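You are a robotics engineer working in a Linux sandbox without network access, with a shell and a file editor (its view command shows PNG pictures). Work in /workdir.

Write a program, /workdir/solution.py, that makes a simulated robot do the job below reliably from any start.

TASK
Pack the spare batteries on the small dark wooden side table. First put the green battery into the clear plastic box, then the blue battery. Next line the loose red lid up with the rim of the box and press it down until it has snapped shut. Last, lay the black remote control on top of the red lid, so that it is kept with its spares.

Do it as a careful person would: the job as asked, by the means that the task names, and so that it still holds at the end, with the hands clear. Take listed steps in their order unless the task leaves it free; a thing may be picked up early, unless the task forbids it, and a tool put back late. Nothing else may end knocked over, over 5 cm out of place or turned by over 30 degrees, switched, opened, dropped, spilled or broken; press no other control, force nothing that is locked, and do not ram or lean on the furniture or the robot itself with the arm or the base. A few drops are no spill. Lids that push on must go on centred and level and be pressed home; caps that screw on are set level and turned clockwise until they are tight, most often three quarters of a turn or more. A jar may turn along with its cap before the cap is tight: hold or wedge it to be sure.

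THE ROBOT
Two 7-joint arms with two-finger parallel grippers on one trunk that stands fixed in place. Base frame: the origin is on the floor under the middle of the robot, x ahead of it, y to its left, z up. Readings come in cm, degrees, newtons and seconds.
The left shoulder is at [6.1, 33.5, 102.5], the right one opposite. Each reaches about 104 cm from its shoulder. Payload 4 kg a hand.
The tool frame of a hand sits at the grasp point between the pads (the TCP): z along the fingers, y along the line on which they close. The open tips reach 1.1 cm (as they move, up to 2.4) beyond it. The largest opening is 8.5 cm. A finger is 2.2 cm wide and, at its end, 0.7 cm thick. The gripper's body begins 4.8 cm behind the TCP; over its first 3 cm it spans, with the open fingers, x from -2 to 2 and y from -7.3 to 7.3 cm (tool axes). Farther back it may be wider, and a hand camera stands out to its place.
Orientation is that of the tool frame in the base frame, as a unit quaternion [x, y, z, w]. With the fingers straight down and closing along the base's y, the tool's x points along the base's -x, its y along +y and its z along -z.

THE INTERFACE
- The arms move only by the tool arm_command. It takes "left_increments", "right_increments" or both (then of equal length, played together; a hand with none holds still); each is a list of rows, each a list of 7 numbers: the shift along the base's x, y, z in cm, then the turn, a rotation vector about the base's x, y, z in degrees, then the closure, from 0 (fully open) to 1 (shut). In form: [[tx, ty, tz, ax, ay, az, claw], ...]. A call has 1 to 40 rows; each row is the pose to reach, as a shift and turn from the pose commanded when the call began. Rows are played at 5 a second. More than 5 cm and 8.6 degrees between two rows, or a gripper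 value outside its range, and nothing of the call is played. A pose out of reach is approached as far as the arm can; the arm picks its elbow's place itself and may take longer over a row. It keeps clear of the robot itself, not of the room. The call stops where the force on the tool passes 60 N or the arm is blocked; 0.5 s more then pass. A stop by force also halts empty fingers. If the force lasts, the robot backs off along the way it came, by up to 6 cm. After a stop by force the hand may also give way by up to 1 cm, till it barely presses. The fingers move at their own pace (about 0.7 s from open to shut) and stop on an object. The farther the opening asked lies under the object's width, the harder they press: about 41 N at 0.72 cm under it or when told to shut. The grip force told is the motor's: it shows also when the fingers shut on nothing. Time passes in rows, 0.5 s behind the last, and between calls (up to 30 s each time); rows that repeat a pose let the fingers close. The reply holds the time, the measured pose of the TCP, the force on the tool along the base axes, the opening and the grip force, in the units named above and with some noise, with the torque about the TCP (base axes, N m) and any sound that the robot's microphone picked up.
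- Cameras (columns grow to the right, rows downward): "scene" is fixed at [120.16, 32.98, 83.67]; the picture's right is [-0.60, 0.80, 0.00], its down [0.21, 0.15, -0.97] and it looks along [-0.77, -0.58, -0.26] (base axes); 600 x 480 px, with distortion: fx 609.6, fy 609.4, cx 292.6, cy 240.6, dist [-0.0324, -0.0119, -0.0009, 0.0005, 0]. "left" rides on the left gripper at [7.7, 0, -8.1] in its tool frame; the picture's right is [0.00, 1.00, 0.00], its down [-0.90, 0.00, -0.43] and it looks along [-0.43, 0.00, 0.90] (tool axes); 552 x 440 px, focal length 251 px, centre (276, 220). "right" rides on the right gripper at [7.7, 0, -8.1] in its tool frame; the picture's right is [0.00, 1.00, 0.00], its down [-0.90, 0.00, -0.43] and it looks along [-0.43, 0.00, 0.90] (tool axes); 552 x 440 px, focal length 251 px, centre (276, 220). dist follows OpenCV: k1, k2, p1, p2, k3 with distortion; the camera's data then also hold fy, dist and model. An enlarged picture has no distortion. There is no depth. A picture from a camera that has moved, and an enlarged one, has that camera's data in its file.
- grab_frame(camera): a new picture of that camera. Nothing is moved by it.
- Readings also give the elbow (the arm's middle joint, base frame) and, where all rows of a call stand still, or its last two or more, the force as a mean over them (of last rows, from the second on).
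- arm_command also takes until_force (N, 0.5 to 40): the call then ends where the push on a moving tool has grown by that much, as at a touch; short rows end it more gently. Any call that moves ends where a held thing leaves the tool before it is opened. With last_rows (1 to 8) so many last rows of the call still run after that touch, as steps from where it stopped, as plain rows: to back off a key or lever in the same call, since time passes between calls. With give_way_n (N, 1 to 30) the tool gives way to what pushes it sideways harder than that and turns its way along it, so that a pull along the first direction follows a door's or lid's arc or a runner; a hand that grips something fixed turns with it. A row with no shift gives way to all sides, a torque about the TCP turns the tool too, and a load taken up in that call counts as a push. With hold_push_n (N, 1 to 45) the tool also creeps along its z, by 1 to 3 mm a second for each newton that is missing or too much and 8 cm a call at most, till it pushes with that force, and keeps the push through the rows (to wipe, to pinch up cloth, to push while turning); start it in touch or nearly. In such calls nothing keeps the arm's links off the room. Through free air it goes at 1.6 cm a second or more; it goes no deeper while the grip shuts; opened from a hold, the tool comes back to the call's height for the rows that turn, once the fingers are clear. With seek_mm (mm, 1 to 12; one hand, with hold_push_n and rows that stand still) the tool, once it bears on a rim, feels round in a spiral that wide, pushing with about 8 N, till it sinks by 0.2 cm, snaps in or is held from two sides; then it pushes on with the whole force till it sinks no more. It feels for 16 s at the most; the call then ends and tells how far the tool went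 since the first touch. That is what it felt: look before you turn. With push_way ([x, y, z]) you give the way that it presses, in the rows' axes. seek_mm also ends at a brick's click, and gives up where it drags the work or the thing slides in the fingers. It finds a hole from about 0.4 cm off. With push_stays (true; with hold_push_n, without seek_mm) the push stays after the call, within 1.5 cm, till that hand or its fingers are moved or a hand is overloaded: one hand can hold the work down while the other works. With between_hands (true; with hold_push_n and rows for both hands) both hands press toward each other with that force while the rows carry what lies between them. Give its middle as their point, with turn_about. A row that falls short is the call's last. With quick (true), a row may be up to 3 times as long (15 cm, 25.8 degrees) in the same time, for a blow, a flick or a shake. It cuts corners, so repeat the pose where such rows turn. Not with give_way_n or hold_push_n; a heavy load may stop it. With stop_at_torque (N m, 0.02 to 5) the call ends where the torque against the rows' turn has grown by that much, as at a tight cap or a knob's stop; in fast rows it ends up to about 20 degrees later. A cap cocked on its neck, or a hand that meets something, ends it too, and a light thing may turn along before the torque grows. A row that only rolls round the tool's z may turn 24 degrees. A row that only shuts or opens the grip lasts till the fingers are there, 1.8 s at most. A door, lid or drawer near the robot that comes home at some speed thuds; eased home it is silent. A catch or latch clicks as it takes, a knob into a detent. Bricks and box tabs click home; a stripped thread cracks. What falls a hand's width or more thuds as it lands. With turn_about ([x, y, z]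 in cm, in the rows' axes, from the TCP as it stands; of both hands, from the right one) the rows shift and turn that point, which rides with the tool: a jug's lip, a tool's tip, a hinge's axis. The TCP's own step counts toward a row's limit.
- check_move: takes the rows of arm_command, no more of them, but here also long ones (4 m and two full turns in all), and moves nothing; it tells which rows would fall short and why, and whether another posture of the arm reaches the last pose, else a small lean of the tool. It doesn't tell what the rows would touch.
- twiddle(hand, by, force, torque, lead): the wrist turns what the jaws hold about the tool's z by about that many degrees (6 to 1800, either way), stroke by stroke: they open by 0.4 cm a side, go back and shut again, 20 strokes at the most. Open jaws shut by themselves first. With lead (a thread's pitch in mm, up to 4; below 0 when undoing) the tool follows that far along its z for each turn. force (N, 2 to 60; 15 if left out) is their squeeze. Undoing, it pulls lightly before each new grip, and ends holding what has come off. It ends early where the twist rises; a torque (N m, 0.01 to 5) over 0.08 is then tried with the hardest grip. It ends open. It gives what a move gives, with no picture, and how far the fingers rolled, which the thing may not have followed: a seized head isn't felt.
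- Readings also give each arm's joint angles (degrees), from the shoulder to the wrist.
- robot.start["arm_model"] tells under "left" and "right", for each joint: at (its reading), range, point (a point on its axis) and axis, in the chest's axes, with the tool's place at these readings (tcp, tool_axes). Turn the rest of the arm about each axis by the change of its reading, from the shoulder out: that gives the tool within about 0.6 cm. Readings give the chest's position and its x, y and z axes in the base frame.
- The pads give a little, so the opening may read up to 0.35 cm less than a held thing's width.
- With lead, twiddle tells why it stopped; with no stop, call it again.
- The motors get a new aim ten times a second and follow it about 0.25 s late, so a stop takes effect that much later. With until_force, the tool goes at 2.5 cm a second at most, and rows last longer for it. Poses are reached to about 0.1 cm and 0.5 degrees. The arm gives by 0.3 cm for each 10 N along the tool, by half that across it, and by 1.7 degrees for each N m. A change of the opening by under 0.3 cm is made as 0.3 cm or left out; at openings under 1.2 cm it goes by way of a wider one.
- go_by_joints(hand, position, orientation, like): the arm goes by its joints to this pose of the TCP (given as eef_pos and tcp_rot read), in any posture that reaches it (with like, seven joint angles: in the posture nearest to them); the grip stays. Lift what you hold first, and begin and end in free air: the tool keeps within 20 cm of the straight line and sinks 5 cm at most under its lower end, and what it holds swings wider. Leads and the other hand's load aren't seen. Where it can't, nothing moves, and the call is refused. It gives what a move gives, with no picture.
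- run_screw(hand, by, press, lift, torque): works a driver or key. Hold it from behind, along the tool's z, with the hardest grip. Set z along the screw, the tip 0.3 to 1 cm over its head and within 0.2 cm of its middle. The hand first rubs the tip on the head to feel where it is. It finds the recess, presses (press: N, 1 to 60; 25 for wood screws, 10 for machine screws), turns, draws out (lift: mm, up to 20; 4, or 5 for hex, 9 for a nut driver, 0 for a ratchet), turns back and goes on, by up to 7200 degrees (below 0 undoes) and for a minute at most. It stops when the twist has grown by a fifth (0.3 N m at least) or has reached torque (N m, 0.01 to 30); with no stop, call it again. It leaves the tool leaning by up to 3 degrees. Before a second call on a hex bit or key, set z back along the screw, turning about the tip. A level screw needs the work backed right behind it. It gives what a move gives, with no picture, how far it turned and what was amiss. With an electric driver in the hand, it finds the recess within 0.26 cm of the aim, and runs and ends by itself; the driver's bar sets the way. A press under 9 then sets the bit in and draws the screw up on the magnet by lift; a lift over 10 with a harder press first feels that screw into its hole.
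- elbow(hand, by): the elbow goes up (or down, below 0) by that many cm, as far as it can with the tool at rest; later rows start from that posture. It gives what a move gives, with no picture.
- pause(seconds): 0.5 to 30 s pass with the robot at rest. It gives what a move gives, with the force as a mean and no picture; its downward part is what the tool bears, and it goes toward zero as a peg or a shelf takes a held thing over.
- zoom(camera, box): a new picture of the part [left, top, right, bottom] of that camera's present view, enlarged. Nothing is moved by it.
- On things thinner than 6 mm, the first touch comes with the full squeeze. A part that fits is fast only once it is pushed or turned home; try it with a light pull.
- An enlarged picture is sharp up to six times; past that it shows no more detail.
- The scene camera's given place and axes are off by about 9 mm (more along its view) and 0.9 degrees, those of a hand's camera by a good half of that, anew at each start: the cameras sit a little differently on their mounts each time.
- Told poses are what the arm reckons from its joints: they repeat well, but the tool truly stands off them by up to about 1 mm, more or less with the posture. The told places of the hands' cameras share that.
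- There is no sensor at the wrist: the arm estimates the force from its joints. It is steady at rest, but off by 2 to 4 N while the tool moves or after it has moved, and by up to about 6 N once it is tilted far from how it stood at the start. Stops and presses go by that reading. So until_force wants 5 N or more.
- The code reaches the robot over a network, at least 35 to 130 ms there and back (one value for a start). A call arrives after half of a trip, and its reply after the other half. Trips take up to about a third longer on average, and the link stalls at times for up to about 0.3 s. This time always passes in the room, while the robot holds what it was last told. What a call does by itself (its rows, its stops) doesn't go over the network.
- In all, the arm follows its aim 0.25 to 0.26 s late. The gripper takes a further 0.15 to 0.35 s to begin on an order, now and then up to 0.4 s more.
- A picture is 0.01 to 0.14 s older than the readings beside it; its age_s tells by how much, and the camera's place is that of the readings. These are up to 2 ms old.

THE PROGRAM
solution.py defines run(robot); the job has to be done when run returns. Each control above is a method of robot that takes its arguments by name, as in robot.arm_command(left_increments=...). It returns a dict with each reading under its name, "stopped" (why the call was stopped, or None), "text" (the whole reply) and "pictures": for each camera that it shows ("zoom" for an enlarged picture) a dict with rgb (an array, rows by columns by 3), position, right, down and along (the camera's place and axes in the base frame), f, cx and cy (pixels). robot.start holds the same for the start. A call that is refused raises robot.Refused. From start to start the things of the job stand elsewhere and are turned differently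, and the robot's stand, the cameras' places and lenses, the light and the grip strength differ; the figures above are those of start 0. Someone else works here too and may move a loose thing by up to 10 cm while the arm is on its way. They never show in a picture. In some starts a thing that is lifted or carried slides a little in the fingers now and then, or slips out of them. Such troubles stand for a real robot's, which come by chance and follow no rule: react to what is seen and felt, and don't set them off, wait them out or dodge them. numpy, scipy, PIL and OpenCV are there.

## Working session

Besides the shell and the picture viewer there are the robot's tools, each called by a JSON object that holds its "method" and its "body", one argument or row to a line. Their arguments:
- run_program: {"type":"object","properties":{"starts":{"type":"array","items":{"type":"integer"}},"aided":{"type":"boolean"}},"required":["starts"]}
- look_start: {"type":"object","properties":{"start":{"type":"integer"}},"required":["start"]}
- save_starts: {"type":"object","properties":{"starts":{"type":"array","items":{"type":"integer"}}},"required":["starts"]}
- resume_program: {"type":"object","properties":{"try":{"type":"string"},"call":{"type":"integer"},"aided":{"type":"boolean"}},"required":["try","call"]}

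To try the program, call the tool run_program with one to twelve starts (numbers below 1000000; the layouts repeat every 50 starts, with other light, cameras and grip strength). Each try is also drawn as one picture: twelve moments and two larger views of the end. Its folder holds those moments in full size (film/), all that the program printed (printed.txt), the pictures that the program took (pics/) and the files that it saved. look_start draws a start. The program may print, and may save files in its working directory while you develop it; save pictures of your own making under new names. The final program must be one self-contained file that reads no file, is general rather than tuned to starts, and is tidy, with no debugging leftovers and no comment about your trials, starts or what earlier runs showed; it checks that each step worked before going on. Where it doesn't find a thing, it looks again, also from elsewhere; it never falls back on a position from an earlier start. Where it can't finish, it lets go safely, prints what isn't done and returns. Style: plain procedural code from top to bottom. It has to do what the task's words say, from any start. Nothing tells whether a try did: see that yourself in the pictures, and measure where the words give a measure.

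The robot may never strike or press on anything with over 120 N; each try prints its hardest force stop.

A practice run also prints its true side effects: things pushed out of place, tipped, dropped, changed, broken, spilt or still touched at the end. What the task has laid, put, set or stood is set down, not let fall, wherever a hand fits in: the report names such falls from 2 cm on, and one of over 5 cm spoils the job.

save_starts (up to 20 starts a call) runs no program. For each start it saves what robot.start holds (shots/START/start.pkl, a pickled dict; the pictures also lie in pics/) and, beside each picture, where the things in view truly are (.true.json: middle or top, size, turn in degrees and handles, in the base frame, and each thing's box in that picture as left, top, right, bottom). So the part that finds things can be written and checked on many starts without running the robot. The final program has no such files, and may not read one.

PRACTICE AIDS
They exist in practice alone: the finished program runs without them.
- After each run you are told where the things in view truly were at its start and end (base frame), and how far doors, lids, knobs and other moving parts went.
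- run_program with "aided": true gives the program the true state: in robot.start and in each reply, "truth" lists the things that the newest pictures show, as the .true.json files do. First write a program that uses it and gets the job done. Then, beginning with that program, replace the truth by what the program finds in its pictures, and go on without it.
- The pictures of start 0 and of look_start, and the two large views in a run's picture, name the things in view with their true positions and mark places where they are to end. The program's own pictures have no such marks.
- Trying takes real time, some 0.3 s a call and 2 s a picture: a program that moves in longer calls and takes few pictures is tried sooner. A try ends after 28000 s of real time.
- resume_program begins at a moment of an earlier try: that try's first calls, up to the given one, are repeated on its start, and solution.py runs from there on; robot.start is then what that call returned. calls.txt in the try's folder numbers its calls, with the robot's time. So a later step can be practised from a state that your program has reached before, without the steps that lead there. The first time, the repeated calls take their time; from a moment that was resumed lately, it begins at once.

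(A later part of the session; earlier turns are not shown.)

```bash
cd /workdir && cat src/d_motion.py src/e_plan.py
```

```text
# ---------------------------------------------------------------- the arm

def note(job, reply):
    """Keep the readings of a reply."""
    job.reply, job.width = reply, reply["right_width"]
    job.tcp, job.axes = np.array(reply["right_eef_pos"]), Rotation.from_quat(reply["right_tcp_rot"]).as_matrix()
    return reply


def posture(position, axes):
    """The joint angles, elbow up, that bring the tool to a pose; None if it is out of reach."""
    wrist = position - HAND * axes[:, 2] - SHOULDER
    span = np.linalg.norm(wrist)
    if not 30 < span < WRIST_REACH:
        return None
    elbow = np.arccos((span ** 2 - UPPER_ARM ** 2 - FOREARM ** 2) / (2 * UPPER_ARM * FOREARM))
    lift = np.arccos(wrist[2] / span) - np.arctan2(FOREARM * np.sin(elbow), UPPER_ARM + FOREARM * np.cos(elbow))
    swing, lift, elbow = np.degrees([np.arctan2(wrist[1], wrist[0]), lift, elbow])
    a, b, c = Rotation.from_matrix(turn(swing, lift + elbow).T @ axes * [-1, -1, 1]).as_euler("ZYZ", degrees=True)
    return np.array([swing, lift, 0.0, elbow, -a, b, -c])


def strain(position, axes):
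    """A cost that grows as a pose nears the limits of the arm and is infinite beyond them."""
    joints = posture(position, axes)
    if joints is None or abs(joints[4]) > 90 or not 6 < joints[5] < 110 or abs(joints[6]) > 155:
        return np.inf
    return (max(0, 32 - joints[3]) + max(0, 20 - joints[5]) + max(0, abs(joints[6]) - 140)) / 10


def as_key(position, axes, wrist_roll):
    """A pose as x, y, z, yaw, pitch and roll, with the yaw counted on as far as the wrist has rolled."""
    angles = Rotation.from_matrix(axes * [-1, 1, -1]).as_euler("ZYX", degrees=True)
    near = 180 + np.degrees(np.arctan2(*(position - SHOULDER)[1::-1])) + wrist_roll
    angles[0] += 360 * round((near - angles[0]) / 360)
    return np.r_[position, angles]


def present_key(job):
    return as_key(job.tcp, job.axes, job.reply["right_joint angles"][6])


def target_key(job, position, axes):
    joints = posture(position, axes)
    return as_key(position, axes, job.reply["right_joint angles"][6] if joints is None else joints[6])


def closure(job):
    return float(np.clip(1 - job.opening / WIDEST, 0, 1))


def follow(job, keys, step=3.5, turn_step=8.0, **options):
    """Move the tool along straight lines through keys. True if the call was stopped on the way."""
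    path = [present_key(job)]
    for key in keys:
        way = key - path[-1]
        count = int(np.ceil(max(np.linalg.norm(way[:3]) / step, np.linalg.norm(way[3:]) / turn_step, 1)))
        path += list(np.linspace(path[-1], key, count + 1)[1:])
    while len(path) > 1:
        start, rows = path[0], []
        while len(path) > 1 and len(rows) < 40 and abs(path[1][3] - start[3]) < 140:
            path.pop(0)
            swing = Rotation.from_matrix(turn(*path[0][3:]) @ turn(*start[3:]).T).as_rotvec(degrees=True)
            rows.append([*(path[0] - start)[:3].tolist(), *swing.tolist(), closure(job)])
        if note(job, job.robot.arm_command(right_increments=rows, **options))["stopped"]:
            return True
    return False


def move(job, position, axes=None, **options):
    return follow(job, [target_key(job, position, job.axes if axes is None else axes)], **options)


def settle(job, position, axes):
    """Move to a pose nearby and take out what is left of the error."""
    for _ in range(3):
        move(job, position, axes, step=1.0)
        if np.linalg.norm(job.tcp - position) < 0.05:
            break


def set_fingers(job, opening):
    job.opening = opening
    note(job, job.robot.arm_command(right_increments=[[0, 0, 0, 0, 0, 0, closure(job)]]))


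def travel(job, position, axes):
    """Go to a pose, over the top of everything on the table unless it is close by."""
    start, end = present_key(job), target_key(job, position, axes)
    keys = [end]
    if np.linalg.norm((end - start)[:2]) > 2.5 or np.linalg.norm((end - start)[3:]) > 15:
        level = job.table + TRAVEL_HEIGHT
        keys = [np.r_[key[:2], level, key[3:]] for key in (start, end) if key[2] < level - 0.3]
        keys += [end]
    follow(job, keys, step=2.0 if job.held else 3.5, turn_step=6.0 if job.held else 8.0)


def lower(job, depth, step=0.15):
    """Go straight down, by `depth` at most, until the tool touches something. True if it did."""
    return move(job, job.tcp - depth * UP, step=step, until_force=5.5)


def holds(job):
    """Whether the thing that was taken is still between the fingers."""
    if job.held and job.width < (job.opening + job.held.width) / 2:
        job.things[job.held.name].position = held_pose(job)[0] * [1, 1, 0] + lying_top(job, job.held.name) * UP
        job.held = None
    return job.held is not None


def held_pose(job):
    return job.tcp + job.axes @ job.held.position, job.axes @ job.held.axes


def lying_top(job, name):
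    """The height of a thing's top when it stands on the table."""
    return job.table + SHAPES[name]["size"][2]


def let_go(job, play):
    """Open the fingers by `play` and raise the hand clear."""
    thing = job.things[job.held.name]
    thing.position, thing.axes = held_pose(job)
    opening, job.held = job.held.width + play, None
    set_fingers(job, opening)
    rise(job)


def rise(job):
    move(job, np.r_[job.tcp[:2], max(job.tcp[2] + 1, job.table + TRAVEL_HEIGHT)], step=1.5)


# ---------------------------------------------------------------- choosing poses

def obstacles(job, but=()):
    """Points on the sides of the things, and on the inner wall of the box."""
    points = []
    for name, thing in job.things.items():
        if name in but:
            continue
        length, width, height = SHAPES[name]["size"]
        radius = SHAPES[name]["outline"][2]
        rings = [(0.0, depth) for depth in np.arange(0, height, 1.6)]
        if name == "box":
            rings += [(1.2, 0.0), (1.7, 3.0), (2.2, 5.2)]
        elif name in BATTERIES:
            rings += [(1.0, 0.7)]
        for shrink, depth in rings:
            ring = outline(length - shrink, width - shrink, max(0.1, radius - shrink / 3), 0.7)[0]
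            points.append(thing.position + (ring - depth * UP) @ thing.axes.T)
    return np.vstack(points)


def clearance(points, position, axes, blocks):
    """The least distance between points and blocks, which are given as ranges in the frame at a pose."""
    blocks = np.array(blocks)
    beyond = abs(((points - position) @ axes)[:, None] - blocks.mean(axis=2)) - np.ptp(blocks, axis=2) / 2
    return (np.linalg.norm(np.maximum(beyond, 0), axis=2) + np.minimum(beyond.max(axis=2), 0)).min()


def crowding(points, position, axes, blocks, room=0.9):
    return 12 * max(0.0, room - clearance(points, position, axes, blocks)) ** 2


def turning(job, position, axes):
    """A small cost for turning the hand from how it stands."""
    return abs(target_key(job, position, axes) - present_key(job))[3:].sum() / 200


def cheapest(options, plan_for):
    """Options are (cost, choices); plan_for makes a plan of the choices, or None, with its further cost."""
    best = None
    for cost, choices in sorted(options, key=lambda option: option[0]):
        if best and cost >= best.cost:
            break
        plan = plan_for(*choices)
        if plan and cost + plan.cost < (best.cost if best else np.inf):
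            plan.cost += cost
            best = plan
    return best


def hand_plan(job, points, position, axes, hover, opening):
    """A pose of the hand, reached from a `hover` position, with the cost of getting there; None if out of reach."""
    cost = max(strain(position, axes), strain(hover, axes))
    if cost == np.inf:
        return None
    cost += turning(job, position, axes)
    cost += sum(crowding(points, at, axes, finger_blocks(opening) + HAND_BLOCKS) for at in (position, hover))
    return SimpleNamespace(position=position, axes=axes, hover=hover, opening=opening, cost=cost)


def tip_drop(axes, opening):
    """How far the lowest corner of the finger tips lies under the TCP."""
    return abs(axes[2]) @ [1.1, opening / 2 + 0.7, tip_length(opening)]


def plan_view_pose(job, aim, distance, shift):
    """A pose from which the camera looks down on `aim`, `shift` to the side of it."""
    def plan_for(yaw, pitch):
        axes = tool_axes((yaw, pitch, 0))
        position = aim - axes @ (distance * SIGHT + CAMERA + [0, shift, 0])
        return SimpleNamespace(position=position, axes=axes, cost=strain(position, axes))

    yaw = present_key(job)[3]
    return cheapest([(abs(swing) / 40 + (20 - pitch) / 12, (yaw + swing, pitch))
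                     for swing in range(-180, 180, 20) for pitch in (20, 10, 0, -10)], plan_for)


def plan_grip(job, name):
    """How to take a battery, across or by its ends, or the remote, across its middle."""
    thing, points = job.things[name], obstacles(job, but=[name])
    length, width, height = SHAPES[name]["size"]
    battery = name in BATTERIES

    def plan_for(by_ends, yaw, skew, pitch, roll):
        span = length if by_ends else width
        opening = span + (1.4 if battery else 2.0) + abs(skew) / 40
        axes = tool_axes((yaw_of(thing.axes) + 90 * by_ends + yaw + skew, pitch, roll))
        gap = 0.15 if battery else 0.35
        above = max(tip_drop(axes, opening), tip_drop(axes, span)) + gap - height / 2
        # Leaning fingers hold with the lower corners of their pads.
        aside = np.clip(pitch / 55, -0.75, 0.75) * battery
        middle = np.array([-aside, 0.0, (above + aside * axes[2, 0]) / -axes[2, 2]])
        position = thing.position - height / 2 * UP - axes @ middle
        plan = hand_plan(job, points, position, axes, position - 5.5 * axes[:, 2], opening)
        if plan:
            lying = turn(90) if by_ends else turn(0, pitch).T * [[-1], [1], [-1]]
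            lying = lying * [1, -1, -1] if by_ends else lying
            plan.gap = gap + max(0.0, tip_drop(axes, span) - tip_drop(axes, opening))
            plan.held = SimpleNamespace(name=name, width=span, axes=lying, position=middle + height / 2 * lying[:, 2])
        return plan

    if battery:
        choices = product((False, True), (0, 180), (0, -10, 10, -20, 20), range(-45, 46, 5), (0, -4, 4, -8, 8))
        choices = [c for c in choices if not (c[0] and (c[2] or abs(c[4]) > 4))]
    else:
        choices = product([False], (0, 180), [0], range(-20, 21, 5), (0, -3, 3, -6, 6))
    return cheapest([(1.5 * (c[0] != job.by_ends) * battery + (c[2] / 15) ** 2 + (c[3] / 25) ** 2 + (c[4] / 7) ** 2, c) for c in choices], plan_for)


def plan_setting_down(job, points, middle, axes, floor, play):
    """The hand's pose that rests the held thing's middle at a place, on a floor of that height."""
    held = job.held
    size = np.array(SHAPES[held.name]["size"])
    lying, offset = axes @ held.axes, axes @ (held.position - size[2] / 2 * held.axes[:, 2])
    if held.name in BATTERIES:
        drop = abs(lying[2, 0]) * size[0] / 2 + np.sqrt(1 - lying[2, 0] ** 2) * size[2] / 2
    else:
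        drop = abs(lying[2]) @ size / 2
    drop = max(drop - offset[2], tip_drop(axes, held.width + play))
    position = np.r_[(middle - offset)[:2], floor + drop]
    hover = np.r_[position[:2], max(job.table + TRAVEL_HEIGHT, position[2] + 3)]
    plan = hand_plan(job, points, position, axes, hover, held.width + play)
    if plan:
        plan.cost += 3 * (position[2] + offset[2] - floor - size[2] / 2) ** 2
        plan.cost += crowding(points, position + offset, lying, [np.c_[-size, size] / 2], room=0.6)
    return plan


def plan_into_box(job):
    """Where and how to lay the held battery on the floor of the box."""
    box, points = job.things["box"], obstacles(job, but=[job.held.name])
    points = points[np.linalg.norm(points - box.position, axis=1) < 16]

    def plan_for(x, y, yaw, pitch, roll):
        axes = tool_axes((yaw_of(box.axes) + yaw, pitch, roll))
        return plan_setting_down(job, points, box.position + box.axes @ [x, y, 0], axes, job.table + BOX_FLOOR, 0.7)

    def cost(x, y, yaw, pitch, roll):
        # Each battery goes to one side, to leave room for the other.
        aside, other = (y, x) if job.held.width > 3 else (x, y)
        return abs(abs(aside) - 2.0) * 1.5 + abs(other) * 0.3 + (pitch / 20) ** 2 + (roll / 12) ** 2

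    choices = product(np.arange(-2.5, 2.6, 0.5), np.arange(-2.0, 2.1, 0.5), (90, 270), range(-24, 25, 8), range(-14, 15, 7))
    return cheapest([(cost(*choice), choice) for choice in choices], plan_for)


def plan_onto_lid(job):
    """How to lay the held remote along the middle of the lid."""
    lid, points = job.things["lid"], obstacles(job, but=["remote", "lid", "box"])

    def plan_for(yaw, skew, pitch, roll):
        axes = tool_axes((yaw_of(lid.axes) + yaw + skew, pitch, roll))
        return plan_setting_down(job, points, lid.position, axes, lid.position[2], 1.4)

    choices = product((0, 180), (0, -8, 8), range(-20, 21, 5), range(-15, 16, 3))
    return cheapest([((c[1] / 8) ** 2 + (c[3] / 12) ** 2, c) for c in choices], plan_for)


def plan_fingertips(job, spot, points, closing=None, most=25):
    """The most upright way to bring the tips of the shut fingers to a spot."""
    def plan_for(yaw, pitch, roll):
        axes = tool_axes((yaw, pitch, roll))
        position = np.r_[(spot - tip_length(0) * axes[:, 2])[:2], spot[2] + tip_drop(axes, 0)]
        return hand_plan(job, points, position, axes, np.r_[position[:2], max(position[2] + 3, lying_top(job, "box") + 4)], 0.0)

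    yaws = present_key(job)[3] + np.arange(-180, 180, 15) if closing is None else (closing + 90, closing - 90)
    leans = range(-most, most + 1, 5)
    return cheapest([((pitch / 12) ** 2 + (roll / 9) ** 2, (yaw, pitch, roll))
                     for yaw, pitch, roll in product(yaws, leans, leans)], plan_for)


def seating_pose(box, held, across, height, tilt, along=0.0):
    """The hand's pose that holds the lid over the box, tilted about the lower edge of its pinched side.

    The box's axes are taken with y pointing away from that side; `across`, `along` and `height` are the
    offsets of that edge from the rim.
    """
    lid_axes = box.axes @ turn(0, 0, tilt)
    edge = box.position + box.axes @ [along, SKIRT_EDGE[1] + across, height]
    axes = lid_axes @ held.axes.T
    return edge - lid_axes @ SKIRT_EDGE - axes @ held.position, axes


def seating_path(box, held):
    """Sight the rim beside the lid; hook the near edge down outside it; push it against the rim; level out."""
    toward_camera = np.sign(held.axes[0, 0])
    return [seating_pose(box, held, *stage) for stage in ((2.2, 2.2, 7, -2.0 * toward_camera), (-0.7, 1.0, 7),
                                                          (-0.7, -0.28, 7), (0.2, -0.28, 7), (0.5, -0.55, 1.5))]


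def turned_round(thing, yaw):
    return SimpleNamespace(name=thing.name, position=thing.position, axes=thing.axes @ turn(yaw))


def plan_pinch(job, box):
    """Which long side of the lid to pinch, and which way round to bring it onto a box."""
    points = obstacles(job, but=["lid", "box"] if lid_is_over_box(job) else ["lid"])

    def plan_for(side, yaw, way_round):
        lid, seat, grip = turned_round(job.things["lid"], side), turned_round(box, way_round), tool_axes((yaw, 0, 0))
        position, axes = lid.position + lid.axes @ PINCH, lid.axes @ grip
        plan = hand_plan(job, points, position, axes, position + 5 * UP, 2.2)
        if plan:
            plan.held = SimpleNamespace(name="lid", width=1.2, axes=grip.T, position=grip.T @ -(PINCH - [0, 0.25, 0]))
            path = seating_path(seat, plan.held)
            plan.cost += max(strain(*pose) for pose in path)
            plan.cost += abs(target_key(job, *path[0]) - target_key(job, position, axes))[3] / 90
            plan.side, plan.inward = side, seat.axes[:, 1]
        return plan

    return cheapest([(0.0, choices) for choices in product((0, 180), repeat=3)], plan_for)


def lid_is_over_box(job):
    return np.linalg.norm((job.things["lid"].position - job.things["box"].position)[:2]) < 6
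```

```bash
cd /workdir && cat src/f_steps.py; cat dev_tail.py
```

```text
# ---------------------------------------------------------------- looking

def snapshot(job):
    picture = job.robot.grab_frame(camera="right")["pictures"]["right"]
    return remount(make_view(picture, job.tcp, job.axes, job.width), job.mount)


def hide_held(job, view):
    length, width, height = SHAPES[job.held.name]["size"]
    ring = outline(length, width, SHAPES[job.held.name]["outline"][2], 0.7)[0]
    position, axes = held_pose(job)
    hide(view, position + np.vstack([ring, ring - min(height, 1.8) * UP]) @ axes.T)
    return view


def view_from(job, position, axes):
    if not job.held:
        job.opening = WIDEST
    travel(job, position, axes)
    return hide_held(job, snapshot(job)) if holds(job) else snapshot(job)


def survey_poses(aim):
    """Poses from which the camera sees the table from all round."""
    for distance, angles in ((44, (180, 10, 0)), (37, (115, -8, -8)), (35, (180, 15, 0)), (37, (245, -3, 10)),
                             (30, (195, 3, -12))):
        axes = tool_axes(angles)
        yield aim - axes @ (distance * np.array([-0.233, 0.0, 0.972]) + CAMERA), axes


def survey(job, aim):
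    return [view_from(job, *pose) for pose in survey_poses(aim) if posture(*pose) is not None]


def look_over(job, aim):
    """Two views of a place from above."""
    plans = (plan_view_pose(job, aim, 26, shift) for shift in (-4.5, 4.5))
    return [view_from(job, plan.position, plan.axes) for plan in plans if plan]


def recognise(job, views, name, middle, span):
    """Find a thing near a place: at the height given, on the table, or on top of something else."""
    best, lying = None, lying_top(job, name)
    for height in [middle[2]] + [h for h in lying + np.array([0, 2.5, 5, 7]) if abs(h - middle[2]) > 1]:
        thing = locate(views, name, np.r_[middle[:2], height], span, 0.5, 8.0 if name == "lid" else 0.05)
        if thing and (best is None or thing.match > best.match + 0.05):
            best = thing
        if name == "box" or (best and best.match > 0.75):
            break
    return best


def find(job, name):
    """Look for a thing where it was last seen, then from all round, then farther afield."""
    last = job.things[name].position
    views = look_over(job, last)
    thing = recognise(job, views, name, last, 14) if views else None
    for shift in ((0, 0, 0), (4, 10, 0), (4, -10, 0)):
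        if thing is None:
            views = survey(job, job.middle + shift)
            thing = recognise(job, views, name, np.r_[job.middle[:2], last[2]], 32)
    if thing is None:
        raise Unfinished(f"I can't find the {TITLES[name]}")
    job.things[name] = thing
    if name != "box" and not lid_is_over_box(job):
        job.things["box"] = locate(views, "box", job.things["box"].position, 12) or job.things["box"]
    return thing


def first_look(job):
    """Clear the left arm away, learn how the camera sits, and find the table and everything on it."""
    way = LEFT_HAND_PARKED - job.reply["left_eef_pos"]
    shifts = np.linspace(0, way, int(np.linalg.norm(way) / 4) + 2)[1:]
    note(job, job.robot.arm_command(left_increments=[[*shift.tolist(), 0, 0, 0, 0] for shift in shifts]))
    position, axes = next(survey_poses(WORK_AREA))
    note(job, job.robot.go_by_joints(hand="right", position=position.tolist(), like=posture(position, axes).tolist(),
                                     orientation=Rotation.from_matrix(axes).as_quat().tolist()))
    views = survey(job, WORK_AREA)
    job.mount = calibrate(views)
    views = [remount(view, job.mount) for view in views]
    for shift in ((0, 0, 0), (4, 10, 0), (4, -10, 0)):
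        if any(shift):
            views = survey(job, job.middle + shift)
        for rise_by in (0, -3, 3, -6, 6):
            if "lid" not in job.things and (lid := locate(views, "lid", WORK_AREA + (2.7 + rise_by) * UP, 32, 3, 8)):
                job.things["lid"], job.table = lid, lid.position[2] - SHAPES["lid"]["size"][2]
        for name in SHAPES:
            middle = np.r_[WORK_AREA[:2], lying_top(job, name)]
            if name not in job.things and (thing := locate(views, name, middle, 32, 1.0)):
                job.things[name] = thing
                if name == "box":
                    job.table = thing.position[2] - SHAPES["box"]["size"][2]
        if len(job.things) == len(SHAPES):
            job.middle = np.r_[np.mean([thing.position[:2] for thing in job.things.values()], axis=0), job.table]
            return
    raise Unfinished("I can't find the " + ", ".join(TITLES[name] for name in SHAPES if name not in job.things))


def approach(job, name, planner):
    """Bring the hand to where a plan begins, and fit the plan to where a thing is seen from there.

    Gives None if what the hand carried was lost on the way.
    """
    loaded = job.held is not None
    for _ in range(TRIES):
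        plan, before = planner(job), job.things[name]
        if plan is None:
            raise Unfinished(f"the {TITLES[name]} is out of reach")
        if not loaded:
            job.opening = plan.opening
        travel(job, plan.hover, plan.axes)
        if loaded and not holds(job):
            return None
        view = hide_held(job, snapshot(job)) if loaded else snapshot(job)
        seen = locate([view], name, before.position, 5, tilt_play=3.0 if name == "lid" else 0.05)
        if seen is None:
            find(job, name)
            if loaded and not holds(job):
                return None
            continue
        swing = (yaw_of(seen.axes) - yaw_of(before.axes) + 90) % 180 - 90
        job.things[name] = SimpleNamespace(name=name, position=seen.position, axes=turn(swing) @ before.axes)
        shift = (seen.position - before.position) * [1, 1, 0]
        if np.linalg.norm(shift) < 1.2 and abs(swing) < 8:
            carry = lambda point: before.position + shift + turn(swing) @ (point - before.position)
            plan.position, plan.hover, plan.axes = carry(plan.position), carry(plan.hover), turn(swing) @ plan.axes
            return plan
    raise Unfinished(f"I can't get a steady sight of the {TITLES[name]}")


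# ---------------------------------------------------------------- taking and setting down

def descend(job, plan, above, beyond):
    """From the hover, feel the way down to a plan's pose and on to a touch. True if that came where expected."""
    move(job, plan.hover, plan.axes)
    if not move(job, plan.position + above * UP, plan.axes, step=0.5, until_force=7):
        lower(job, above + beyond)
    return job.tcp[2] < plan.position[2] + above - 0.15


def take(job, name):
    """Pick up a battery or the remote. True if it is in the hand."""
    plan = approach(job, name, lambda job: plan_grip(job, name))
    if descend(job, plan, 0.7, 1.2):
        move(job, job.tcp + plan.gap * UP)
        set_fingers(job, plan.held.width - 0.8)
        if abs(job.width - plan.held.width) < 0.4:
            job.held, job.by_ends = plan.held, plan.held.width > 3
        else:
            set_fingers(job, plan.opening)
    move(job, job.tcp + plan.hover - plan.position, step=1.0)
    return holds(job)


def put(job, onto, planner):
    """Set the held thing down in the box or on the lid, unless it is lost on the way."""
    for _ in range(TRIES):
        plan = approach(job, onto, planner)
        if plan is None:
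            return
        down = descend(job, plan, 1.6 if onto == "box" else 0.9, 1.2)
        if not holds(job):
            return rise(job)
        if down:
            return let_go(job, plan.opening - job.held.width)
        rise(job)
    raise Unfinished(f"something keeps the {TITLES[job.held.name]} from going down")


def lies_in_box(job, name):
    box = job.things["box"]
    x, y, z = (job.things[name].position - box.position) @ box.axes
    return abs(x) < 7.3 and abs(y) < 3.7 and z < -2.0


def pack_battery(job, name):
    for _ in range(TRIES):
        if take(job, name):
            put(job, "box", plan_into_box)
        find(job, name)
        if lies_in_box(job, name):
            return
    raise Unfinished(f"the {TITLES[name]} doesn't stay in the fingers")


# ---------------------------------------------------------------- the lid

def draw_box_nearer(job):
    """If the lid can't be brought level onto the box where it stands, slide the box a little toward the robot."""
    for _ in range(3):
        box = job.things["box"]
        nearer = lambda by: SimpleNamespace(name="box", position=box.position - [by, 0, 0], axes=box.axes)
        if plan_pinch(job, nearer(-0.3)):
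            return
        by = next((by for by in np.arange(1.0, 6.0, 0.5) if plan_pinch(job, nearer(by - 0.8))), None)
        if by is None:
            return

        def planner(job):
            box, points = job.things["box"], obstacles(job)
            spots = [box.position + box.axes @ [x, y, BOX_FLOOR - 6.1] for x in (-3, -1.5, 0, 1.5, 3) for y in (-1.5, 0, 1.5)]
            plans = [plan_fingertips(job, spot, points, yaw_of(box.axes)) for spot in spots]
            return min(filter(None, plans), key=lambda plan: plan.cost, default=None)

        if descend(job, approach(job, "box", planner), 0.7, 0.8):
            move(job, job.tcp - [by, 0, 0.15], step=0.4)
            job.things["box"].position = job.things["box"].position - [by, 0, 0]
        rise(job)
        find(job, "box")


def flatten(lid):
    """Take small tilts of the lid, along it and across it, for level."""
    yaw, *tilts = Rotation.from_matrix(lid.axes).as_euler("ZYX", degrees=True)
    lid.axes = turn(yaw, *(tilt if abs(tilt) > 2 else 0.0 for tilt in tilts))


def pinch_lid(job):
    """Take the lid by its raised border, at the middle of a long side. Gives the plan if it is in the hand."""
    def touch_plan(job):
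        flatten(job.things["lid"])
        plan, lid = plan_pinch(job, job.things["box"]), job.things["lid"]
        if plan:
            plan.position = lid.position + (tip_length(0) - LID_RECESS) * lid.axes[:, 2]
            plan.hover, plan.opening = plan.position + 4 * UP, 0.0
        return plan

    plan = approach(job, "lid", touch_plan)
    touched = descend(job, plan, 0.7, 1.0)
    lid = job.things["lid"]
    lid.position = lid.position + (job.tcp[2] - plan.position[2]) * UP
    if not touched or job.tcp[2] < plan.position[2] - 0.8:
        return rise(job)
    move(job, plan.hover, step=1.0)
    floor = lid.position[2]
    plan = approach(job, "lid", lambda job: plan_pinch(job, job.things["box"]))
    plan.position[2] += floor - job.things["lid"].position[2]
    move(job, plan.hover, plan.axes)
    if move(job, plan.position + 0.3 * UP, plan.axes, step=0.5, until_force=7):
        return rise(job)
    settle(job, plan.position, plan.axes)
    set_fingers(job, 0.9)
    if 1.05 < job.width < 1.5:
        job.held = plan.held
    else:
        set_fingers(job, plan.opening)
    rise(job)
    return plan if holds(job) else None


def facing(box, inward):
    return turned_round(box, 0 if box.axes[:, 1] @ inward > 0 else 180)


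def seat_lid(job, inward):
    """Line the held lid up with the rim, by a view that shows both, and lay it on."""
    for _ in range(TRIES):
        before = facing(job.things["box"], inward)
        travel(job, *seating_path(before, job.held)[0])
        if not holds(job):
            return
        view = snapshot(job)
        lid = fit([view], "lid", *held_pose(job), 0.3, 3.0)
        if lid.match > 0.55:
            job.held.position, job.held.axes = (lid.position - job.tcp) @ job.axes, job.axes.T @ lid.axes
        box = locate([hide_held(job, view)], "box", before.position, 4)
        if box is None:
            find(job, "box")
            if not holds(job):
                return
            continue
        box.position[2], box.axes = before.position[2], turn(yaw_of(box.axes))
        job.things["box"] = box
        if np.linalg.norm(box.position - before.position) < 1.0:
            break
    else:
        raise Unfinished("I can't get a steady sight of the box")
    _, over, hooked, against, level = seating_path(facing(box, inward), job.held)
    move(job, over[0] + 1.2 * UP, over[1], step=1.0)
    settle(job, *over)
    for pose, options in ((hooked, dict(step=0.25, until_force=5)), (against, dict(step=0.2)),
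                          (level, dict(step=0.15, turn_step=1.0, until_force=5))):
        if holds(job):
            move(job, *pose, **options)
    if holds(job):
        let_go(job, 0.6)
    else:
        rise(job)


def lid_is_seated(job):
    lid = job.things["lid"]
    return (lid_is_over_box(job) and tilt_of(lid.axes) < 2.5
            and abs(lid.position[2] - lying_top(job, "box") - LID_SEATED) < 0.45)


def lid_is_caught(job):
    """Whether the lid is nearly on, with one side or end still resting on top of the rim."""
    lid, box = job.things["lid"], job.things["box"]
    return (2.5 <= tilt_of(lid.axes) < 14 and np.linalg.norm((lid.position - box.position)[:2]) < 2.2
            and abs(lid.axes[:, 0] @ box.axes[:, 0]) > 0.99)


def nudge_lid(job):
    """Push the low side of a caught lid inward, so that its high side drops over the rim."""
    lid = job.things["lid"]
    slope = lid.axes[2, :2] * SHAPES["lid"]["size"][:2]
    axis = int(np.argmax(abs(slope)))
    inward = unit(np.sign(slope[axis]) * lid.axes[:, axis] * [1, 1, 0])
    spot = lid.position - inward * (SHAPES["lid"]["size"][axis] / 2 + 1.3)
    spot[2] = lying_top(job, "box") - 0.6
    plan = plan_fingertips(job, spot, obstacles(job, but=["lid", "box"]), np.degrees(np.arctan2(inward[1], inward[0])))
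    if plan is None:
        return
    job.opening = 0.0
    travel(job, plan.hover + UP, plan.axes)
    if not move(job, plan.position, plan.axes, step=0.5, until_force=6):
        move(job, plan.position + 1.3 * inward, plan.axes, step=0.15)
        move(job, plan.position + 0.5 * UP, plan.axes)
    rise(job)


def put_lid_on(job):
    draw_box_nearer(job)
    find(job, "lid")
    for _ in range(TRIES):
        if plan := pinch_lid(job):
            seat_lid(job, plan.inward)
        find(job, "lid")
        for _ in range(2):
            if lid_is_caught(job):
                nudge_lid(job)
                find(job, "lid")
        if lid_is_seated(job):
            job.things["box"].position[:2] = job.things["lid"].position[:2]
            return
    raise Unfinished("the lid doesn't go onto the rim")


def heard_snap(job):
    return any(line.startswith("heard") and ("snap" in line or "click" in line) for line in job.reply["text"].split("\n"))


def snap_lid(job):
    """Press the lid home. It is shut if it snapped without springing back, or if it has stayed lower."""
    for along in (0.0, 0.0, -4.5, 4.5, 0.0):
        def planner(job):
            lid = job.things["lid"]
            return plan_fingertips(job, lid.position + lid.axes @ [along, 0, -LID_RECESS], obstacles(job, but=["lid", "box"]))

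        plan = approach(job, "lid", planner)
        if descend(job, plan, 0.7, 0.6):
            loose = job.tcp[2]
            note(job, job.robot.arm_command(right_increments=[[0, 0, 0, 0, 0, 0, 1]] * 15, hold_push_n=45, push_way=[0, 0, -1]))
            snapped = heard_snap(job)
            note(job, job.robot.arm_command(right_increments=[[0, 0, 0.4 * i, 0, 0, 0, 1] for i in range(1, 11)]))
            snapped = snapped and not heard_snap(job)
            move(job, np.r_[job.tcp[:2], loose + 0.6], step=1.0)
            snapped = snapped and not heard_snap(job)
            lower(job, 1.2)
            sunk = loose - job.tcp[2]
            if sunk > 0.08 or (snapped and sunk > 0.02):
                return rise(job)
        rise(job)
    raise Unfinished("the lid doesn't snap shut")


# ---------------------------------------------------------------- the job

def lay_remote(job):
    find(job, "remote")
    for _ in range(TRIES):
        if take(job, "remote"):
            put(job, "lid", plan_onto_lid)
        remote, lid = find(job, "remote"), job.things["lid"]
        x, y, z = (remote.position - lid.position) @ lid.axes
        if abs(x) < 2.5 and abs(y) < 1.8 and abs(z - 1.6) < 0.9:
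            return
    raise Unfinished("the remote doesn't stay on the lid")


def leave_safely(job):
    """Set down what the hand still holds, on whatever is under it, and raise the hand."""
    if holds(job):
        lower(job, job.tcp[2] - job.table, step=0.5)
        let_go(job, 1.0)
    else:
        rise(job)


def run(robot):
    job = SimpleNamespace(robot=robot, things={}, held=None, by_ends=False, opening=WIDEST, mount=np.zeros(6),
                          table=WORK_AREA[2], middle=WORK_AREA)
    note(job, robot.start)
    steps = [("find the things", first_look),
             ("put the green battery into the box", lambda job: pack_battery(job, "green")),
             ("put the blue battery into the box", lambda job: pack_battery(job, "blue")),
             ("put the lid on the box", put_lid_on),
             ("press the lid shut", snap_lid),
             ("lay the remote on the lid", lay_remote)]
    for done, (_, step) in enumerate(steps):
        try:
            step(job)
        except (Unfinished, robot.Refused) as reason:
            print(f"Stopped: {reason}. Not done: {'; '.join(title for title, _ in steps[done:])}.")
            leave_safely(job)
            return
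    print("Done: both batteries are in the shut box and the remote lies on its lid.")


# ================= development only
import pickle as _pickle, time as _time, traceback as _tb
np.set_printoptions(suppress=True, precision=2, linewidth=250)
_D = SimpleNamespace(truth={}, depth=0, job=None, views=[], t=0.0)
def _log(*a):
    with open('log.txt', 'a') as f: print('%6.1f' % _D.t, ' ' * _D.depth + ' '.join(' '.join(str(x) for x in a).split(' ' if a[0].startswith('Trace') else None)), file=f)
def _truth(T):
    bs = [t for t in T if t['name'] == 'rechargeable battery']
    for t in T:
        c = np.array(t['centre'], float)
        if t['name'] == 'food box': _D.truth['box'] = (c + [0, 0, 3.1], t['yaw'], t['tilt'])
        if t['name'] == 'lid': _D.truth['lid'] = (c + [0, 0, .85], t['yaw'], t['tilt'])
        if t['name'] == 'disc player remote': _D.truth['remote'] = (c + [0, 0, .9], t['yaw'] + 90, t['tilt'])
    _D.truth['bats'] = [(np.array(t['centre']) + [0, 0, .7], t['yaw'] + 90, t['tilt']) for t in bs]
def _err(th):
    if th is None: return 'None'
    o = '%s %s yaw %.1f tilt %.1f m %.2f' % (th.name, th.position, yaw_of(th.axes), tilt_of(th.axes), getattr(th, 'match', -1))
    t = _D.truth.get(th.name) if th.name not in BATTERIES else min(_D.truth.get('bats', []), key=lambda b: np.linalg.norm(b[0] - th.position), default=None)
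    if t: o += ' ERR %s %.1f (tilt %s)' % (th.position - t[0], (yaw_of(th.axes) - t[1] + 90) % 180 - 90, t[2])
    return o
class _Robot:
    def __init__(s, r): s.r = r; s.start = r.start; s.Refused = r.Refused
    def __getattr__(s, n):
        def call(**k):
            r = getattr(s.r, n)(**k)
            if r.get('truth'): _truth(r['truth'])
            if 'right_eef_pos' in r:
                _D.t = r['time']
                ex = [l[:110] for l in r['text'].split('\n') if not l.startswith(('left_', 'right_', 'chest', 'time', 'right joints', 'left joints'))]
                a = Rotation.from_matrix(Rotation.from_quat(r['right_tcp_rot']).as_matrix() * [-1, 1, -1]).as_euler('ZYX', degrees=True).round(1)
                ex = ['TOUCH' if 'changed by as much' in e else e[:110] for e in ex]
                _log('.', len(k.get('right_increments', [])), np.array(r['right_eef_pos']), a, 'F', np.array(r['right_contact_force']).round().astype(int), 'w', r['right_width'], 'j', np.array(r['right_joint angles']).round().astype(int)[2:], *ex)
            elif 'pictures' in r and _D.job:
                j = _D.job; _D.views.append(dict(t=_D.t, pic=r['pictures']['right'], tcp=j.tcp, axes=j.axes, width=j.width, mount=j.mount, truth=dict(_D.truth), held=_pickle.loads(_pickle.dumps(j.held)), things=_pickle.loads(_pickle.dumps(j.things))))
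            return r
        return call
def _wrap(n, show=None, enter=True):
    f = globals()[n]
    def g(*a, **k):
        if enter: _log('>', n, *[x for x in a if isinstance(x, str)])
        _D.depth += 1; t = _time.process_time()
        try: r = f(*a, **k)
        finally: _D.depth -= 1
        if show: _log('<', n, show(r), '(%.1fs)' % (_time.process_time() - t))
        return r
    globals()[n] = g
def _plan(p):
    if p is None: return 'None'
    return 'cost %.2f %s %s open %.1f' % (p.cost, p.position, Rotation.from_matrix(p.axes * [-1, 1, -1]).as_euler('ZYX', degrees=True).round(0), p.opening)
for _n in ('find', 'take', 'put', 'survey', 'draw_box_nearer', 'pinch_lid', 'seat_lid', 'nudge_lid', 'snap_lid', 'lay_remote', 'pack_battery', 'put_lid_on', 'leave_safely'): _wrap(_n)
for _n in ('plan_grip', 'plan_into_box', 'plan_onto_lid', 'plan_pinch'): _wrap(_n, _plan, False)
_wrap('locate', _err, False); _wrap('calibrate', str, False)
_note = note
def note(job, reply):
    _D.job = job; return _note(job, reply)
_run = run
def run(robot):
    if robot.start.get('truth'): _truth(robot.start['truth'])
    try: _run(_Robot(robot))
    except Exception: _log(_tb.format_exc()); print('CRASH')
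    _log('end', _D.truth)
    _pickle.dump(_D.views, open('views.pkl', 'wb'))
```

```bash
cd /workdir && ls runs | tail -8; cat runs/020_start4/log.txt | cut -c1-170 | sed -n 1,400p | awk 'NR>120' | head -150
```

```text
019_start26
019_start3
019_start5
019_start8
019_start9
020_start0
020_start18
020_start4
 148.8  . 15 [ 70.47 -15.25  55.7 ] [120.4   0.2  -0.6] F [-12.3, -5.2, 44.4] w 0.0 j [ 22  44 -27  53 -63] right joints allow a turn about the tool's z of: [120.0, -270.
 151.3  . 10 [ 69.55 -15.57  56.65] [120.3   0.1   0.2] F [-0.6, -0.4, -1.1] w 0.0 j [ 22  47 -27  53 -63] right joints allow a turn about the tool's z of: [120.0, -270.0
 152.1  . 1 [ 69.57 -15.58  56.4 ] [120.3  -0.    0.2] F [-0.4, -0.4, -0.8] w 0.0 j [ 22  47 -27  53 -63] right joints allow a turn about the tool's z of: [120.0, -270.0]
 154.4  . 9 [ 69.63 -15.53  55.8 ] [120.3  -0.    0.2] F [-0.5, -0.5, 0.3] w 0.0 j [ 21  46 -27  53 -63] right joints allow a turn about the tool's z of: [120.0, -270.0] 
 155.6  . 3 [ 69.56 -15.57  59.39] [120.3   0.1   0.1] F [-0.4, 1.5, 0.1] w 0.0 j [ 22  50 -26  54 -62] right joints allow a turn about the tool's z of: [120.0, -270.0]
 155.6 > lay_remote
 155.6  > find remote
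 158.1   . 9 [46.13  4.52 64.15] [120.4  20.2   0.1] F [-0.2, 0.0, 0.0] w 8.53 j [ 36  75 -22  48 -99] right joints allow a turn about the tool's z of: [100.0, -330.0]
 160.2   . 3 [53.88  9.17 64.19] [120.3  19.5  -0.2] F [0.1, 0.1, -0.6] w 8.53 j [  37   50  -21   62 -101] right joints allow a turn about the tool's z of: [80.0, -310.0
 160.2   < locate remote [50.94  5.18 49.25] yaw 174.0 tilt 0.0 m 0.78 ERR [-0.36  0.08  0.45] 1.0 (tilt 0) (0.2s)
 160.2  > take remote
 160.2   < plan_grip cost 0.37 [50.94  5.18 49.89] [174.   0.   0.] open 6.8 (0.1s)
 163.8   . 10 [50.97  5.14 55.42] [173.8   0.2  -0. ] F [-0.1, -0.9, -0.5] w 6.83 j [  8  69 -14  35 -37] right joints allow a turn about the tool's z of: [160.0, -260.0]
 163.8   < locate remote [51.32  5.1  49.12] yaw 174.0 tilt 0.0 m 0.86 ERR [0.02 0.   0.32] 1.0 (tilt 0) (0.1s)
 164.8   . 1 [51.26  5.05 55.38] [173.9  -0.2   0.4] F [-0.1, 0.1, -0.7] w 6.83 j [  8  67 -14  37 -37] right joints allow a turn about the tool's z of: [160.0, -260.0]
 167.3   . 10 [51.33  5.2  50.53] [173.9   0.1   0.1] F [0.0, 0.2, -0.6] w 6.83 j [  8  63 -14  34 -37] right joints allow a turn about the tool's z of: [160.0, -260.0]
 170.7   . 13 [51.37  5.16 48.69] [173.9   0.2   0.1] F [-1.2, 0.7, -0.1] w 6.83 j [  8  61 -14  34 -38] right joints allow a turn about the tool's z of: [160.0, -250.0]
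 171.4   . 1 [51.32  5.22 49.51] [173.9   0.2   0.1] F [-0.4, -0.7, -0.1] w 6.83 j [  8  62 -14  34 -38] right joints allow a turn about the tool's z of: [160.0, -250.0]
 173.4   . 1 [51.37  5.17 49.52] [173.9  -0.1  -0.3] F [0.7, -0.5, 0.3] w 4.83 j [  8  62 -14  34 -37] right joints allow a turn about the tool's z of: [160.0, -250.0]
 175.1   . 6 [51.35  5.18 55.  ] [173.9  -0.1  -0.3] F [0.9, -0.5, -0.9] w 4.83 j [  8  68 -14  36 -37] right joints allow a turn about the tool's z of: [170.0, -260.0]
 175.1  > put lid
 175.1   < plan_onto_lid cost 0.44 [ 69.53 -15.55  56.48] [-99.   0.   0.] open 6.2 (0.0s)
 179.4   . 18 [ 69.62 -15.57  59.5 ] [-99.5   0.3   0.3] F [0.4, 0.0, -0.5] w 4.83 j [-12  49  15  51  58] right joints allow a turn about the tool's z of: [260.0, -130.0
 179.4   < locate None (0.1s)
 179.4   > find lid
 181.5    . 6 [ 73.54 -18.23  69.65] [-99.2  20.1  -0.3] F [0.0, 0.2, -1.9] w 4.83 j [-27  51   8  53  75] right joints allow a turn about the tool's z of: [280.0, -120.0
 183.4    . 5 [ 64.81 -16.82  69.7 ] [-99.3  19.9  -0.1] F [-0.2, 0.1, -1.2] w 4.83 j [-27  77   8  36  71] right joints allow a turn about the tool's z of: [290.0, -140.
 183.4    < locate lid [ 69.77 -15.44  54.01] yaw 80.6 tilt 0.2 m 0.71 ERR [0.07 0.06 0.26] 0.6 (tilt 0) (0.2s)
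 183.4    < locate None (0.4s)
 183.4    < locate None (0.4s)
 183.4    < locate lid [ 69.12 -15.67  54.82] yaw 80.6 tilt 18.8 m 0.71 ERR [-0.58 -0.17  1.07] 0.6 (tilt 0) (0.3s)
 183.4   < plan_onto_lid cost 0.10 [ 69.77 -15.44  56.46] [-99.   0.   0.] open 6.2 (0.0s)
 186.7   . 6 [ 69.68 -15.44  59.42] [-99.2   0.1   0.4] F [0.2, -0.9, -0.8] w 4.81 j [-11  49  14  51  59] right joints allow a turn about the tool's z of: [260.0, -130.0
 186.7   < locate None (0.1s)
 186.7   > find lid
 189.4    . 6 [ 73.97 -18.13  69.54] [-99.5  19.9   0.1] F [0.7, 0.3, -1.6] w 4.81 j [-26  50   6  53  76] right joints allow a turn about the tool's z of: [280.0, -120.0
 191.1    . 5 [ 64.92 -16.67  69.68] [-99.7  19.8  -0.5] F [0.8, 0.5, -2.1] w 4.81 j [-26  77   7  36  72] right joints allow a turn about the tool's z of: [290.0, -140.0
 191.1    < locate lid [ 69.65 -15.43  53.97] yaw 80.6 tilt 3.6 m 0.78 ERR [-0.05  0.07  0.22] 0.6 (tilt 0) (0.2s)
 191.1   < plan_onto_lid cost 0.10 [ 69.65 -15.43  56.42] [-99.   0.   0.] open 6.2 (0.0s)
 193.2   . 6 [ 69.68 -15.37  59.42] [-98.9   0.2  -0. ] F [-0.1, 0.5, -0.7] w 4.81 j [-10  48  13  52  60] right joints allow a turn about the tool's z of: [260.0, -130.0
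 193.2   < locate lid [ 69.7  -15.43  53.97] yaw 80.5 tilt 0.0 m 0.55 ERR [0.   0.07 0.22] 0.5 (tilt 0) (0.1s)
 194.2   . 1 [ 69.7  -15.44  59.44] [-99.4  -0.1   0.3] F [-0.2, -0.5, -1.7] w 4.81 j [-10  49  13  52  59] right joints allow a turn about the tool's z of: [260.0, -130.
 195.8   . 5 [ 69.75 -15.47  57.28] [-100.     0.1   -0.2] F [-0.3, -0.3, -2.4] w 4.81 j [-10  46  12  52  59] right joints allow a turn about the tool's z of: [260.0, -1
 198.6   . 15 [ 69.75 -15.47  56.3 ] [-99.8  -0.   -0.2] F [0.0, 0.6, -0.2] w 4.81 j [-10  45  13  52  59] right joints allow a turn about the tool's z of: [260.0, -130.0
 199.7   . 1 [ 69.75 -15.47  56.3 ] [-99.8  -0.   -0.2] F [-0.3, 0.3, -0.2] w 6.24 j [-10  45  13  52  59] right joints allow a turn about the tool's z of: [260.0, -130.0
 200.9   . 3 [ 69.74 -15.48  59.43] [-99.8  -0.   -0.2] F [-0.6, -0.7, -0.1] w 6.24 j [-10  48  12  53  59] right joints allow a turn about the tool's z of: [260.0, -130.
 200.9  > find remote
 202.4   . 4 [ 73.77 -18.16  71.22] [-99.8  20.   -0. ] F [0.5, 0.0, 0.0] w 8.53 j [-25  52   5  53  76] right joints allow a turn about the tool's z of: [280.0, -120.0]
 203.6   . 3 [ 65.01 -16.72  71.38] [-99.8  20.1   0.2] F [0.6, 0.8, 0.2] w 8.53 j [-25  78   5  37  72] right joints allow a turn about the tool's z of: [290.0, -140.0]
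 203.6   < locate remote [ 69.81 -15.6   55.46] yaw 80.1 tilt 0.0 m 1.00 ERR [ 0.11 -0.   -0.14] 0.1 (tilt 0) (0.1s)
 203.6 end {'box': (array([ 69.7, -15.5,  53.1]), -100.0, 0), 'remote': (array([ 69.7, -15.6,  55.6]), 80.0, 0), 'lid': (array([ 69.7 , -15.5 ,  53.75]), -100.0, 0), 'bat
```

```bash
cd /workdir && cat rv.py; cat pt.py; cat truths.py; ls runs/020_start0; cat runs/020_start0/printed.txt
```

```text
import pickle,glob,sys,time
exec(''.join(open(f).read() for f in sorted(glob.glob('/workdir/src/[a-f]_*.py'))))
np.set_printoptions(suppress=True,precision=2,linewidth=200)
def load(run): return pickle.load(open(glob.glob(f'/workdir/runs/{run}/views.pkl')[0],'rb'))
def vw(d,mount=None,held=True):
    v=remount(make_view(d['pic'],d['tcp'],d['axes'],d['width']),d['mount'] if mount is None else mount)
    if d['held'] and held: hide_held(SimpleNamespace(held=d['held'],tcp=d['tcp'],axes=d['axes']),v)
    return v
def draw(d,names=()):
    v=vw(d); im=v.rgb[...,::-1].copy()
    cv2.drawContours(im,cv2.findContours((v.seen<.5).astype(np.uint8),cv2.RETR_LIST,cv2.CHAIN_APPROX_SIMPLE)[0],-1,(0,255,255),1)
    for n in names:
        th=d['things'][n]
        for p in project(v,th.position+(outline(*SHAPES[n]['outline'],.8)[0]-SHAPES[n]['depths'][0]*UP)@th.axes.T): cv2.circle(im,tuple(np.clip(p.round(),-999,999).astype(int)),1,(0,255,0),-1)
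    cv2.putText(im,'%.1f'%d['t'],(5,18),0,.6,(0,255,0),2); return im
def sheet(ims,cols=3,f='pics/b.png'):
    while len(ims)%cols: ims.append(ims[0]*0)
    cv2.imwrite('/workdir/'+f,np.vstack([np.hstack(ims[i:i+cols]) for i in range(0,len(ims),cols)]))
def near(V,t): return min(V,key=lambda d:abs(d['t']-t))
if __name__=='__main__':
    ims=[]
    for a in sys.argv[1:]:
        run,ts,*n=a.split(':'); V=load(run); ims+=[draw(near(V,float(t)),n) for t in ts.split(',')]
    sheet(ims,min(3,len(ims)))
import time,sys,glob
exec(''.join(open(f).read() for f in sorted(glob.glob('/workdir/src/[a-f]_*.py'))))
from truths import truth
np.set_printoptions(suppress=True,precision=2,linewidth=200)
def mk(s):
    T=truth(s); job=SimpleNamespace(things={},held=None,by_ends=False,table=47.,opening=8.5)
    job.tcp=np.array([64,-15,70.]); job.axes=tool_axes((190,0,0)); job.reply={'right_joint angles':[0]*7}
    bs=sorted([t for t in T if t['name']=='rechargeable battery'],key=lambda t:-t['centre'][1])
    def add(n,t,z,dy): job.things[n]=SimpleNamespace(name=n,position=np.array([*t['centre'][:2],z]),axes=turn(t['yaw']+dy))
    for n,t in zip(BATTERIES,bs): add(n,t,48.4,90)
    for t in T:
        if t['name']=='food box': add('box',t,53.1,0)
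        if t['name']=='lid': add('lid',t,49.7,0)
        if t['name']=='disc player remote': add('remote',t,48.8,90)
    return job
def sh(p): return 'None' if p is None else '%.1f%s'%(p.cost,Rotation.from_matrix(p.axes*[-1,1,-1]).as_euler('ZYX',degrees=True).round().astype(int))
def at(job,p): job.tcp,job.axes=p.position,p.axes; job.reply={'right_joint angles':posture(p.position,p.axes)}
if __name__=='__main__':
  for s in eval(sys.argv[1]):
    job=mk(s); o=[]; t=time.time()
    for n in BATTERIES:
        p=plan_grip(job,n); at(job,p); job.held=p.held; job.by_ends=p.held.width>3
        c=clearance(obstacles(job,[n]),p.position,p.axes,finger_blocks(p.opening)+HAND_BLOCKS)
        q=plan_into_box(job); at(job,q); c2=clearance(obstacles(job,[n]),q.position,q.axes,finger_blocks(q.opening)+HAND_BLOCKS)
        job.things[n].position,job.things[n].axes=held_pose(job); job.things[n].position[2]=48.7;job.things[n].axes=turn(yaw_of(job.things[n].axes))
        o.append('%s %s c%.1f > %s c%.1f %s'%('E' if p.held.width>2 else 'A',sh(p),c,sh(q),c2,((job.things[n].position-job.things['box'].position)@job.things['box'].axes)[:2].round(1))); job.held=None
    box=job.things['box']; by=0
    while not (p:=plan_pinch(job,box)) and by<8: box.position=box.position-[.5,0,0]; by+=.5
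    o.append('lid %s by %.1f'%(sh(p),by))
    job.things['lid']=SimpleNamespace(name='lid',position=box.position+[0,0,.7],axes=box.axes)
    p=plan_grip(job,'remote'); at(job,p); job.held=p.held; o.append('rem %s > %s'%(sh(p),sh(plan_onto_lid(job))))
    print(s,' | '.join(o),'%.1fs'%(time.time()-t))
import json,pickle,numpy as np
def truth(s):
    T={}
    for c in ['scene','left','right']:
        for t in json.load(open(f'shots/{s%50}/pics/000_{c}.true.json'))['things']:
            T[(t['name'],tuple(t['centre']))]=t
    return list(T.values())
if __name__=='__main__':
  for s in range(30):
    T=truth(s); o=[]
    for n in ('food box','rechargeable battery','disc player remote','lid'):
        for t in T:
            if t['name']==n:
                c=np.array(t['centre'][:2])-[6,-33]; az=np.degrees(np.arctan2(c[1],c[0]))
                y=t['yaw']+(90 if n[0] in 'r' else 0)+(90 if n[0]=='d' else 0)*0
                o.append('%s %.1f rel%3d'%(n[:3],np.hypot(*c),abs((y-az+90)%180-90)))
    b=[t for t in T if t['name']=='food box']
    print(s,b and b[0]['centre'][:2],b and b[0]['yaw'],' | '.join(o))
calls.txt
film
film.png
log.txt
pics
printed.txt
solution.py
views.pkl
Stopped: I can't find the remote. Not done: lay the remote on the lid.
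```

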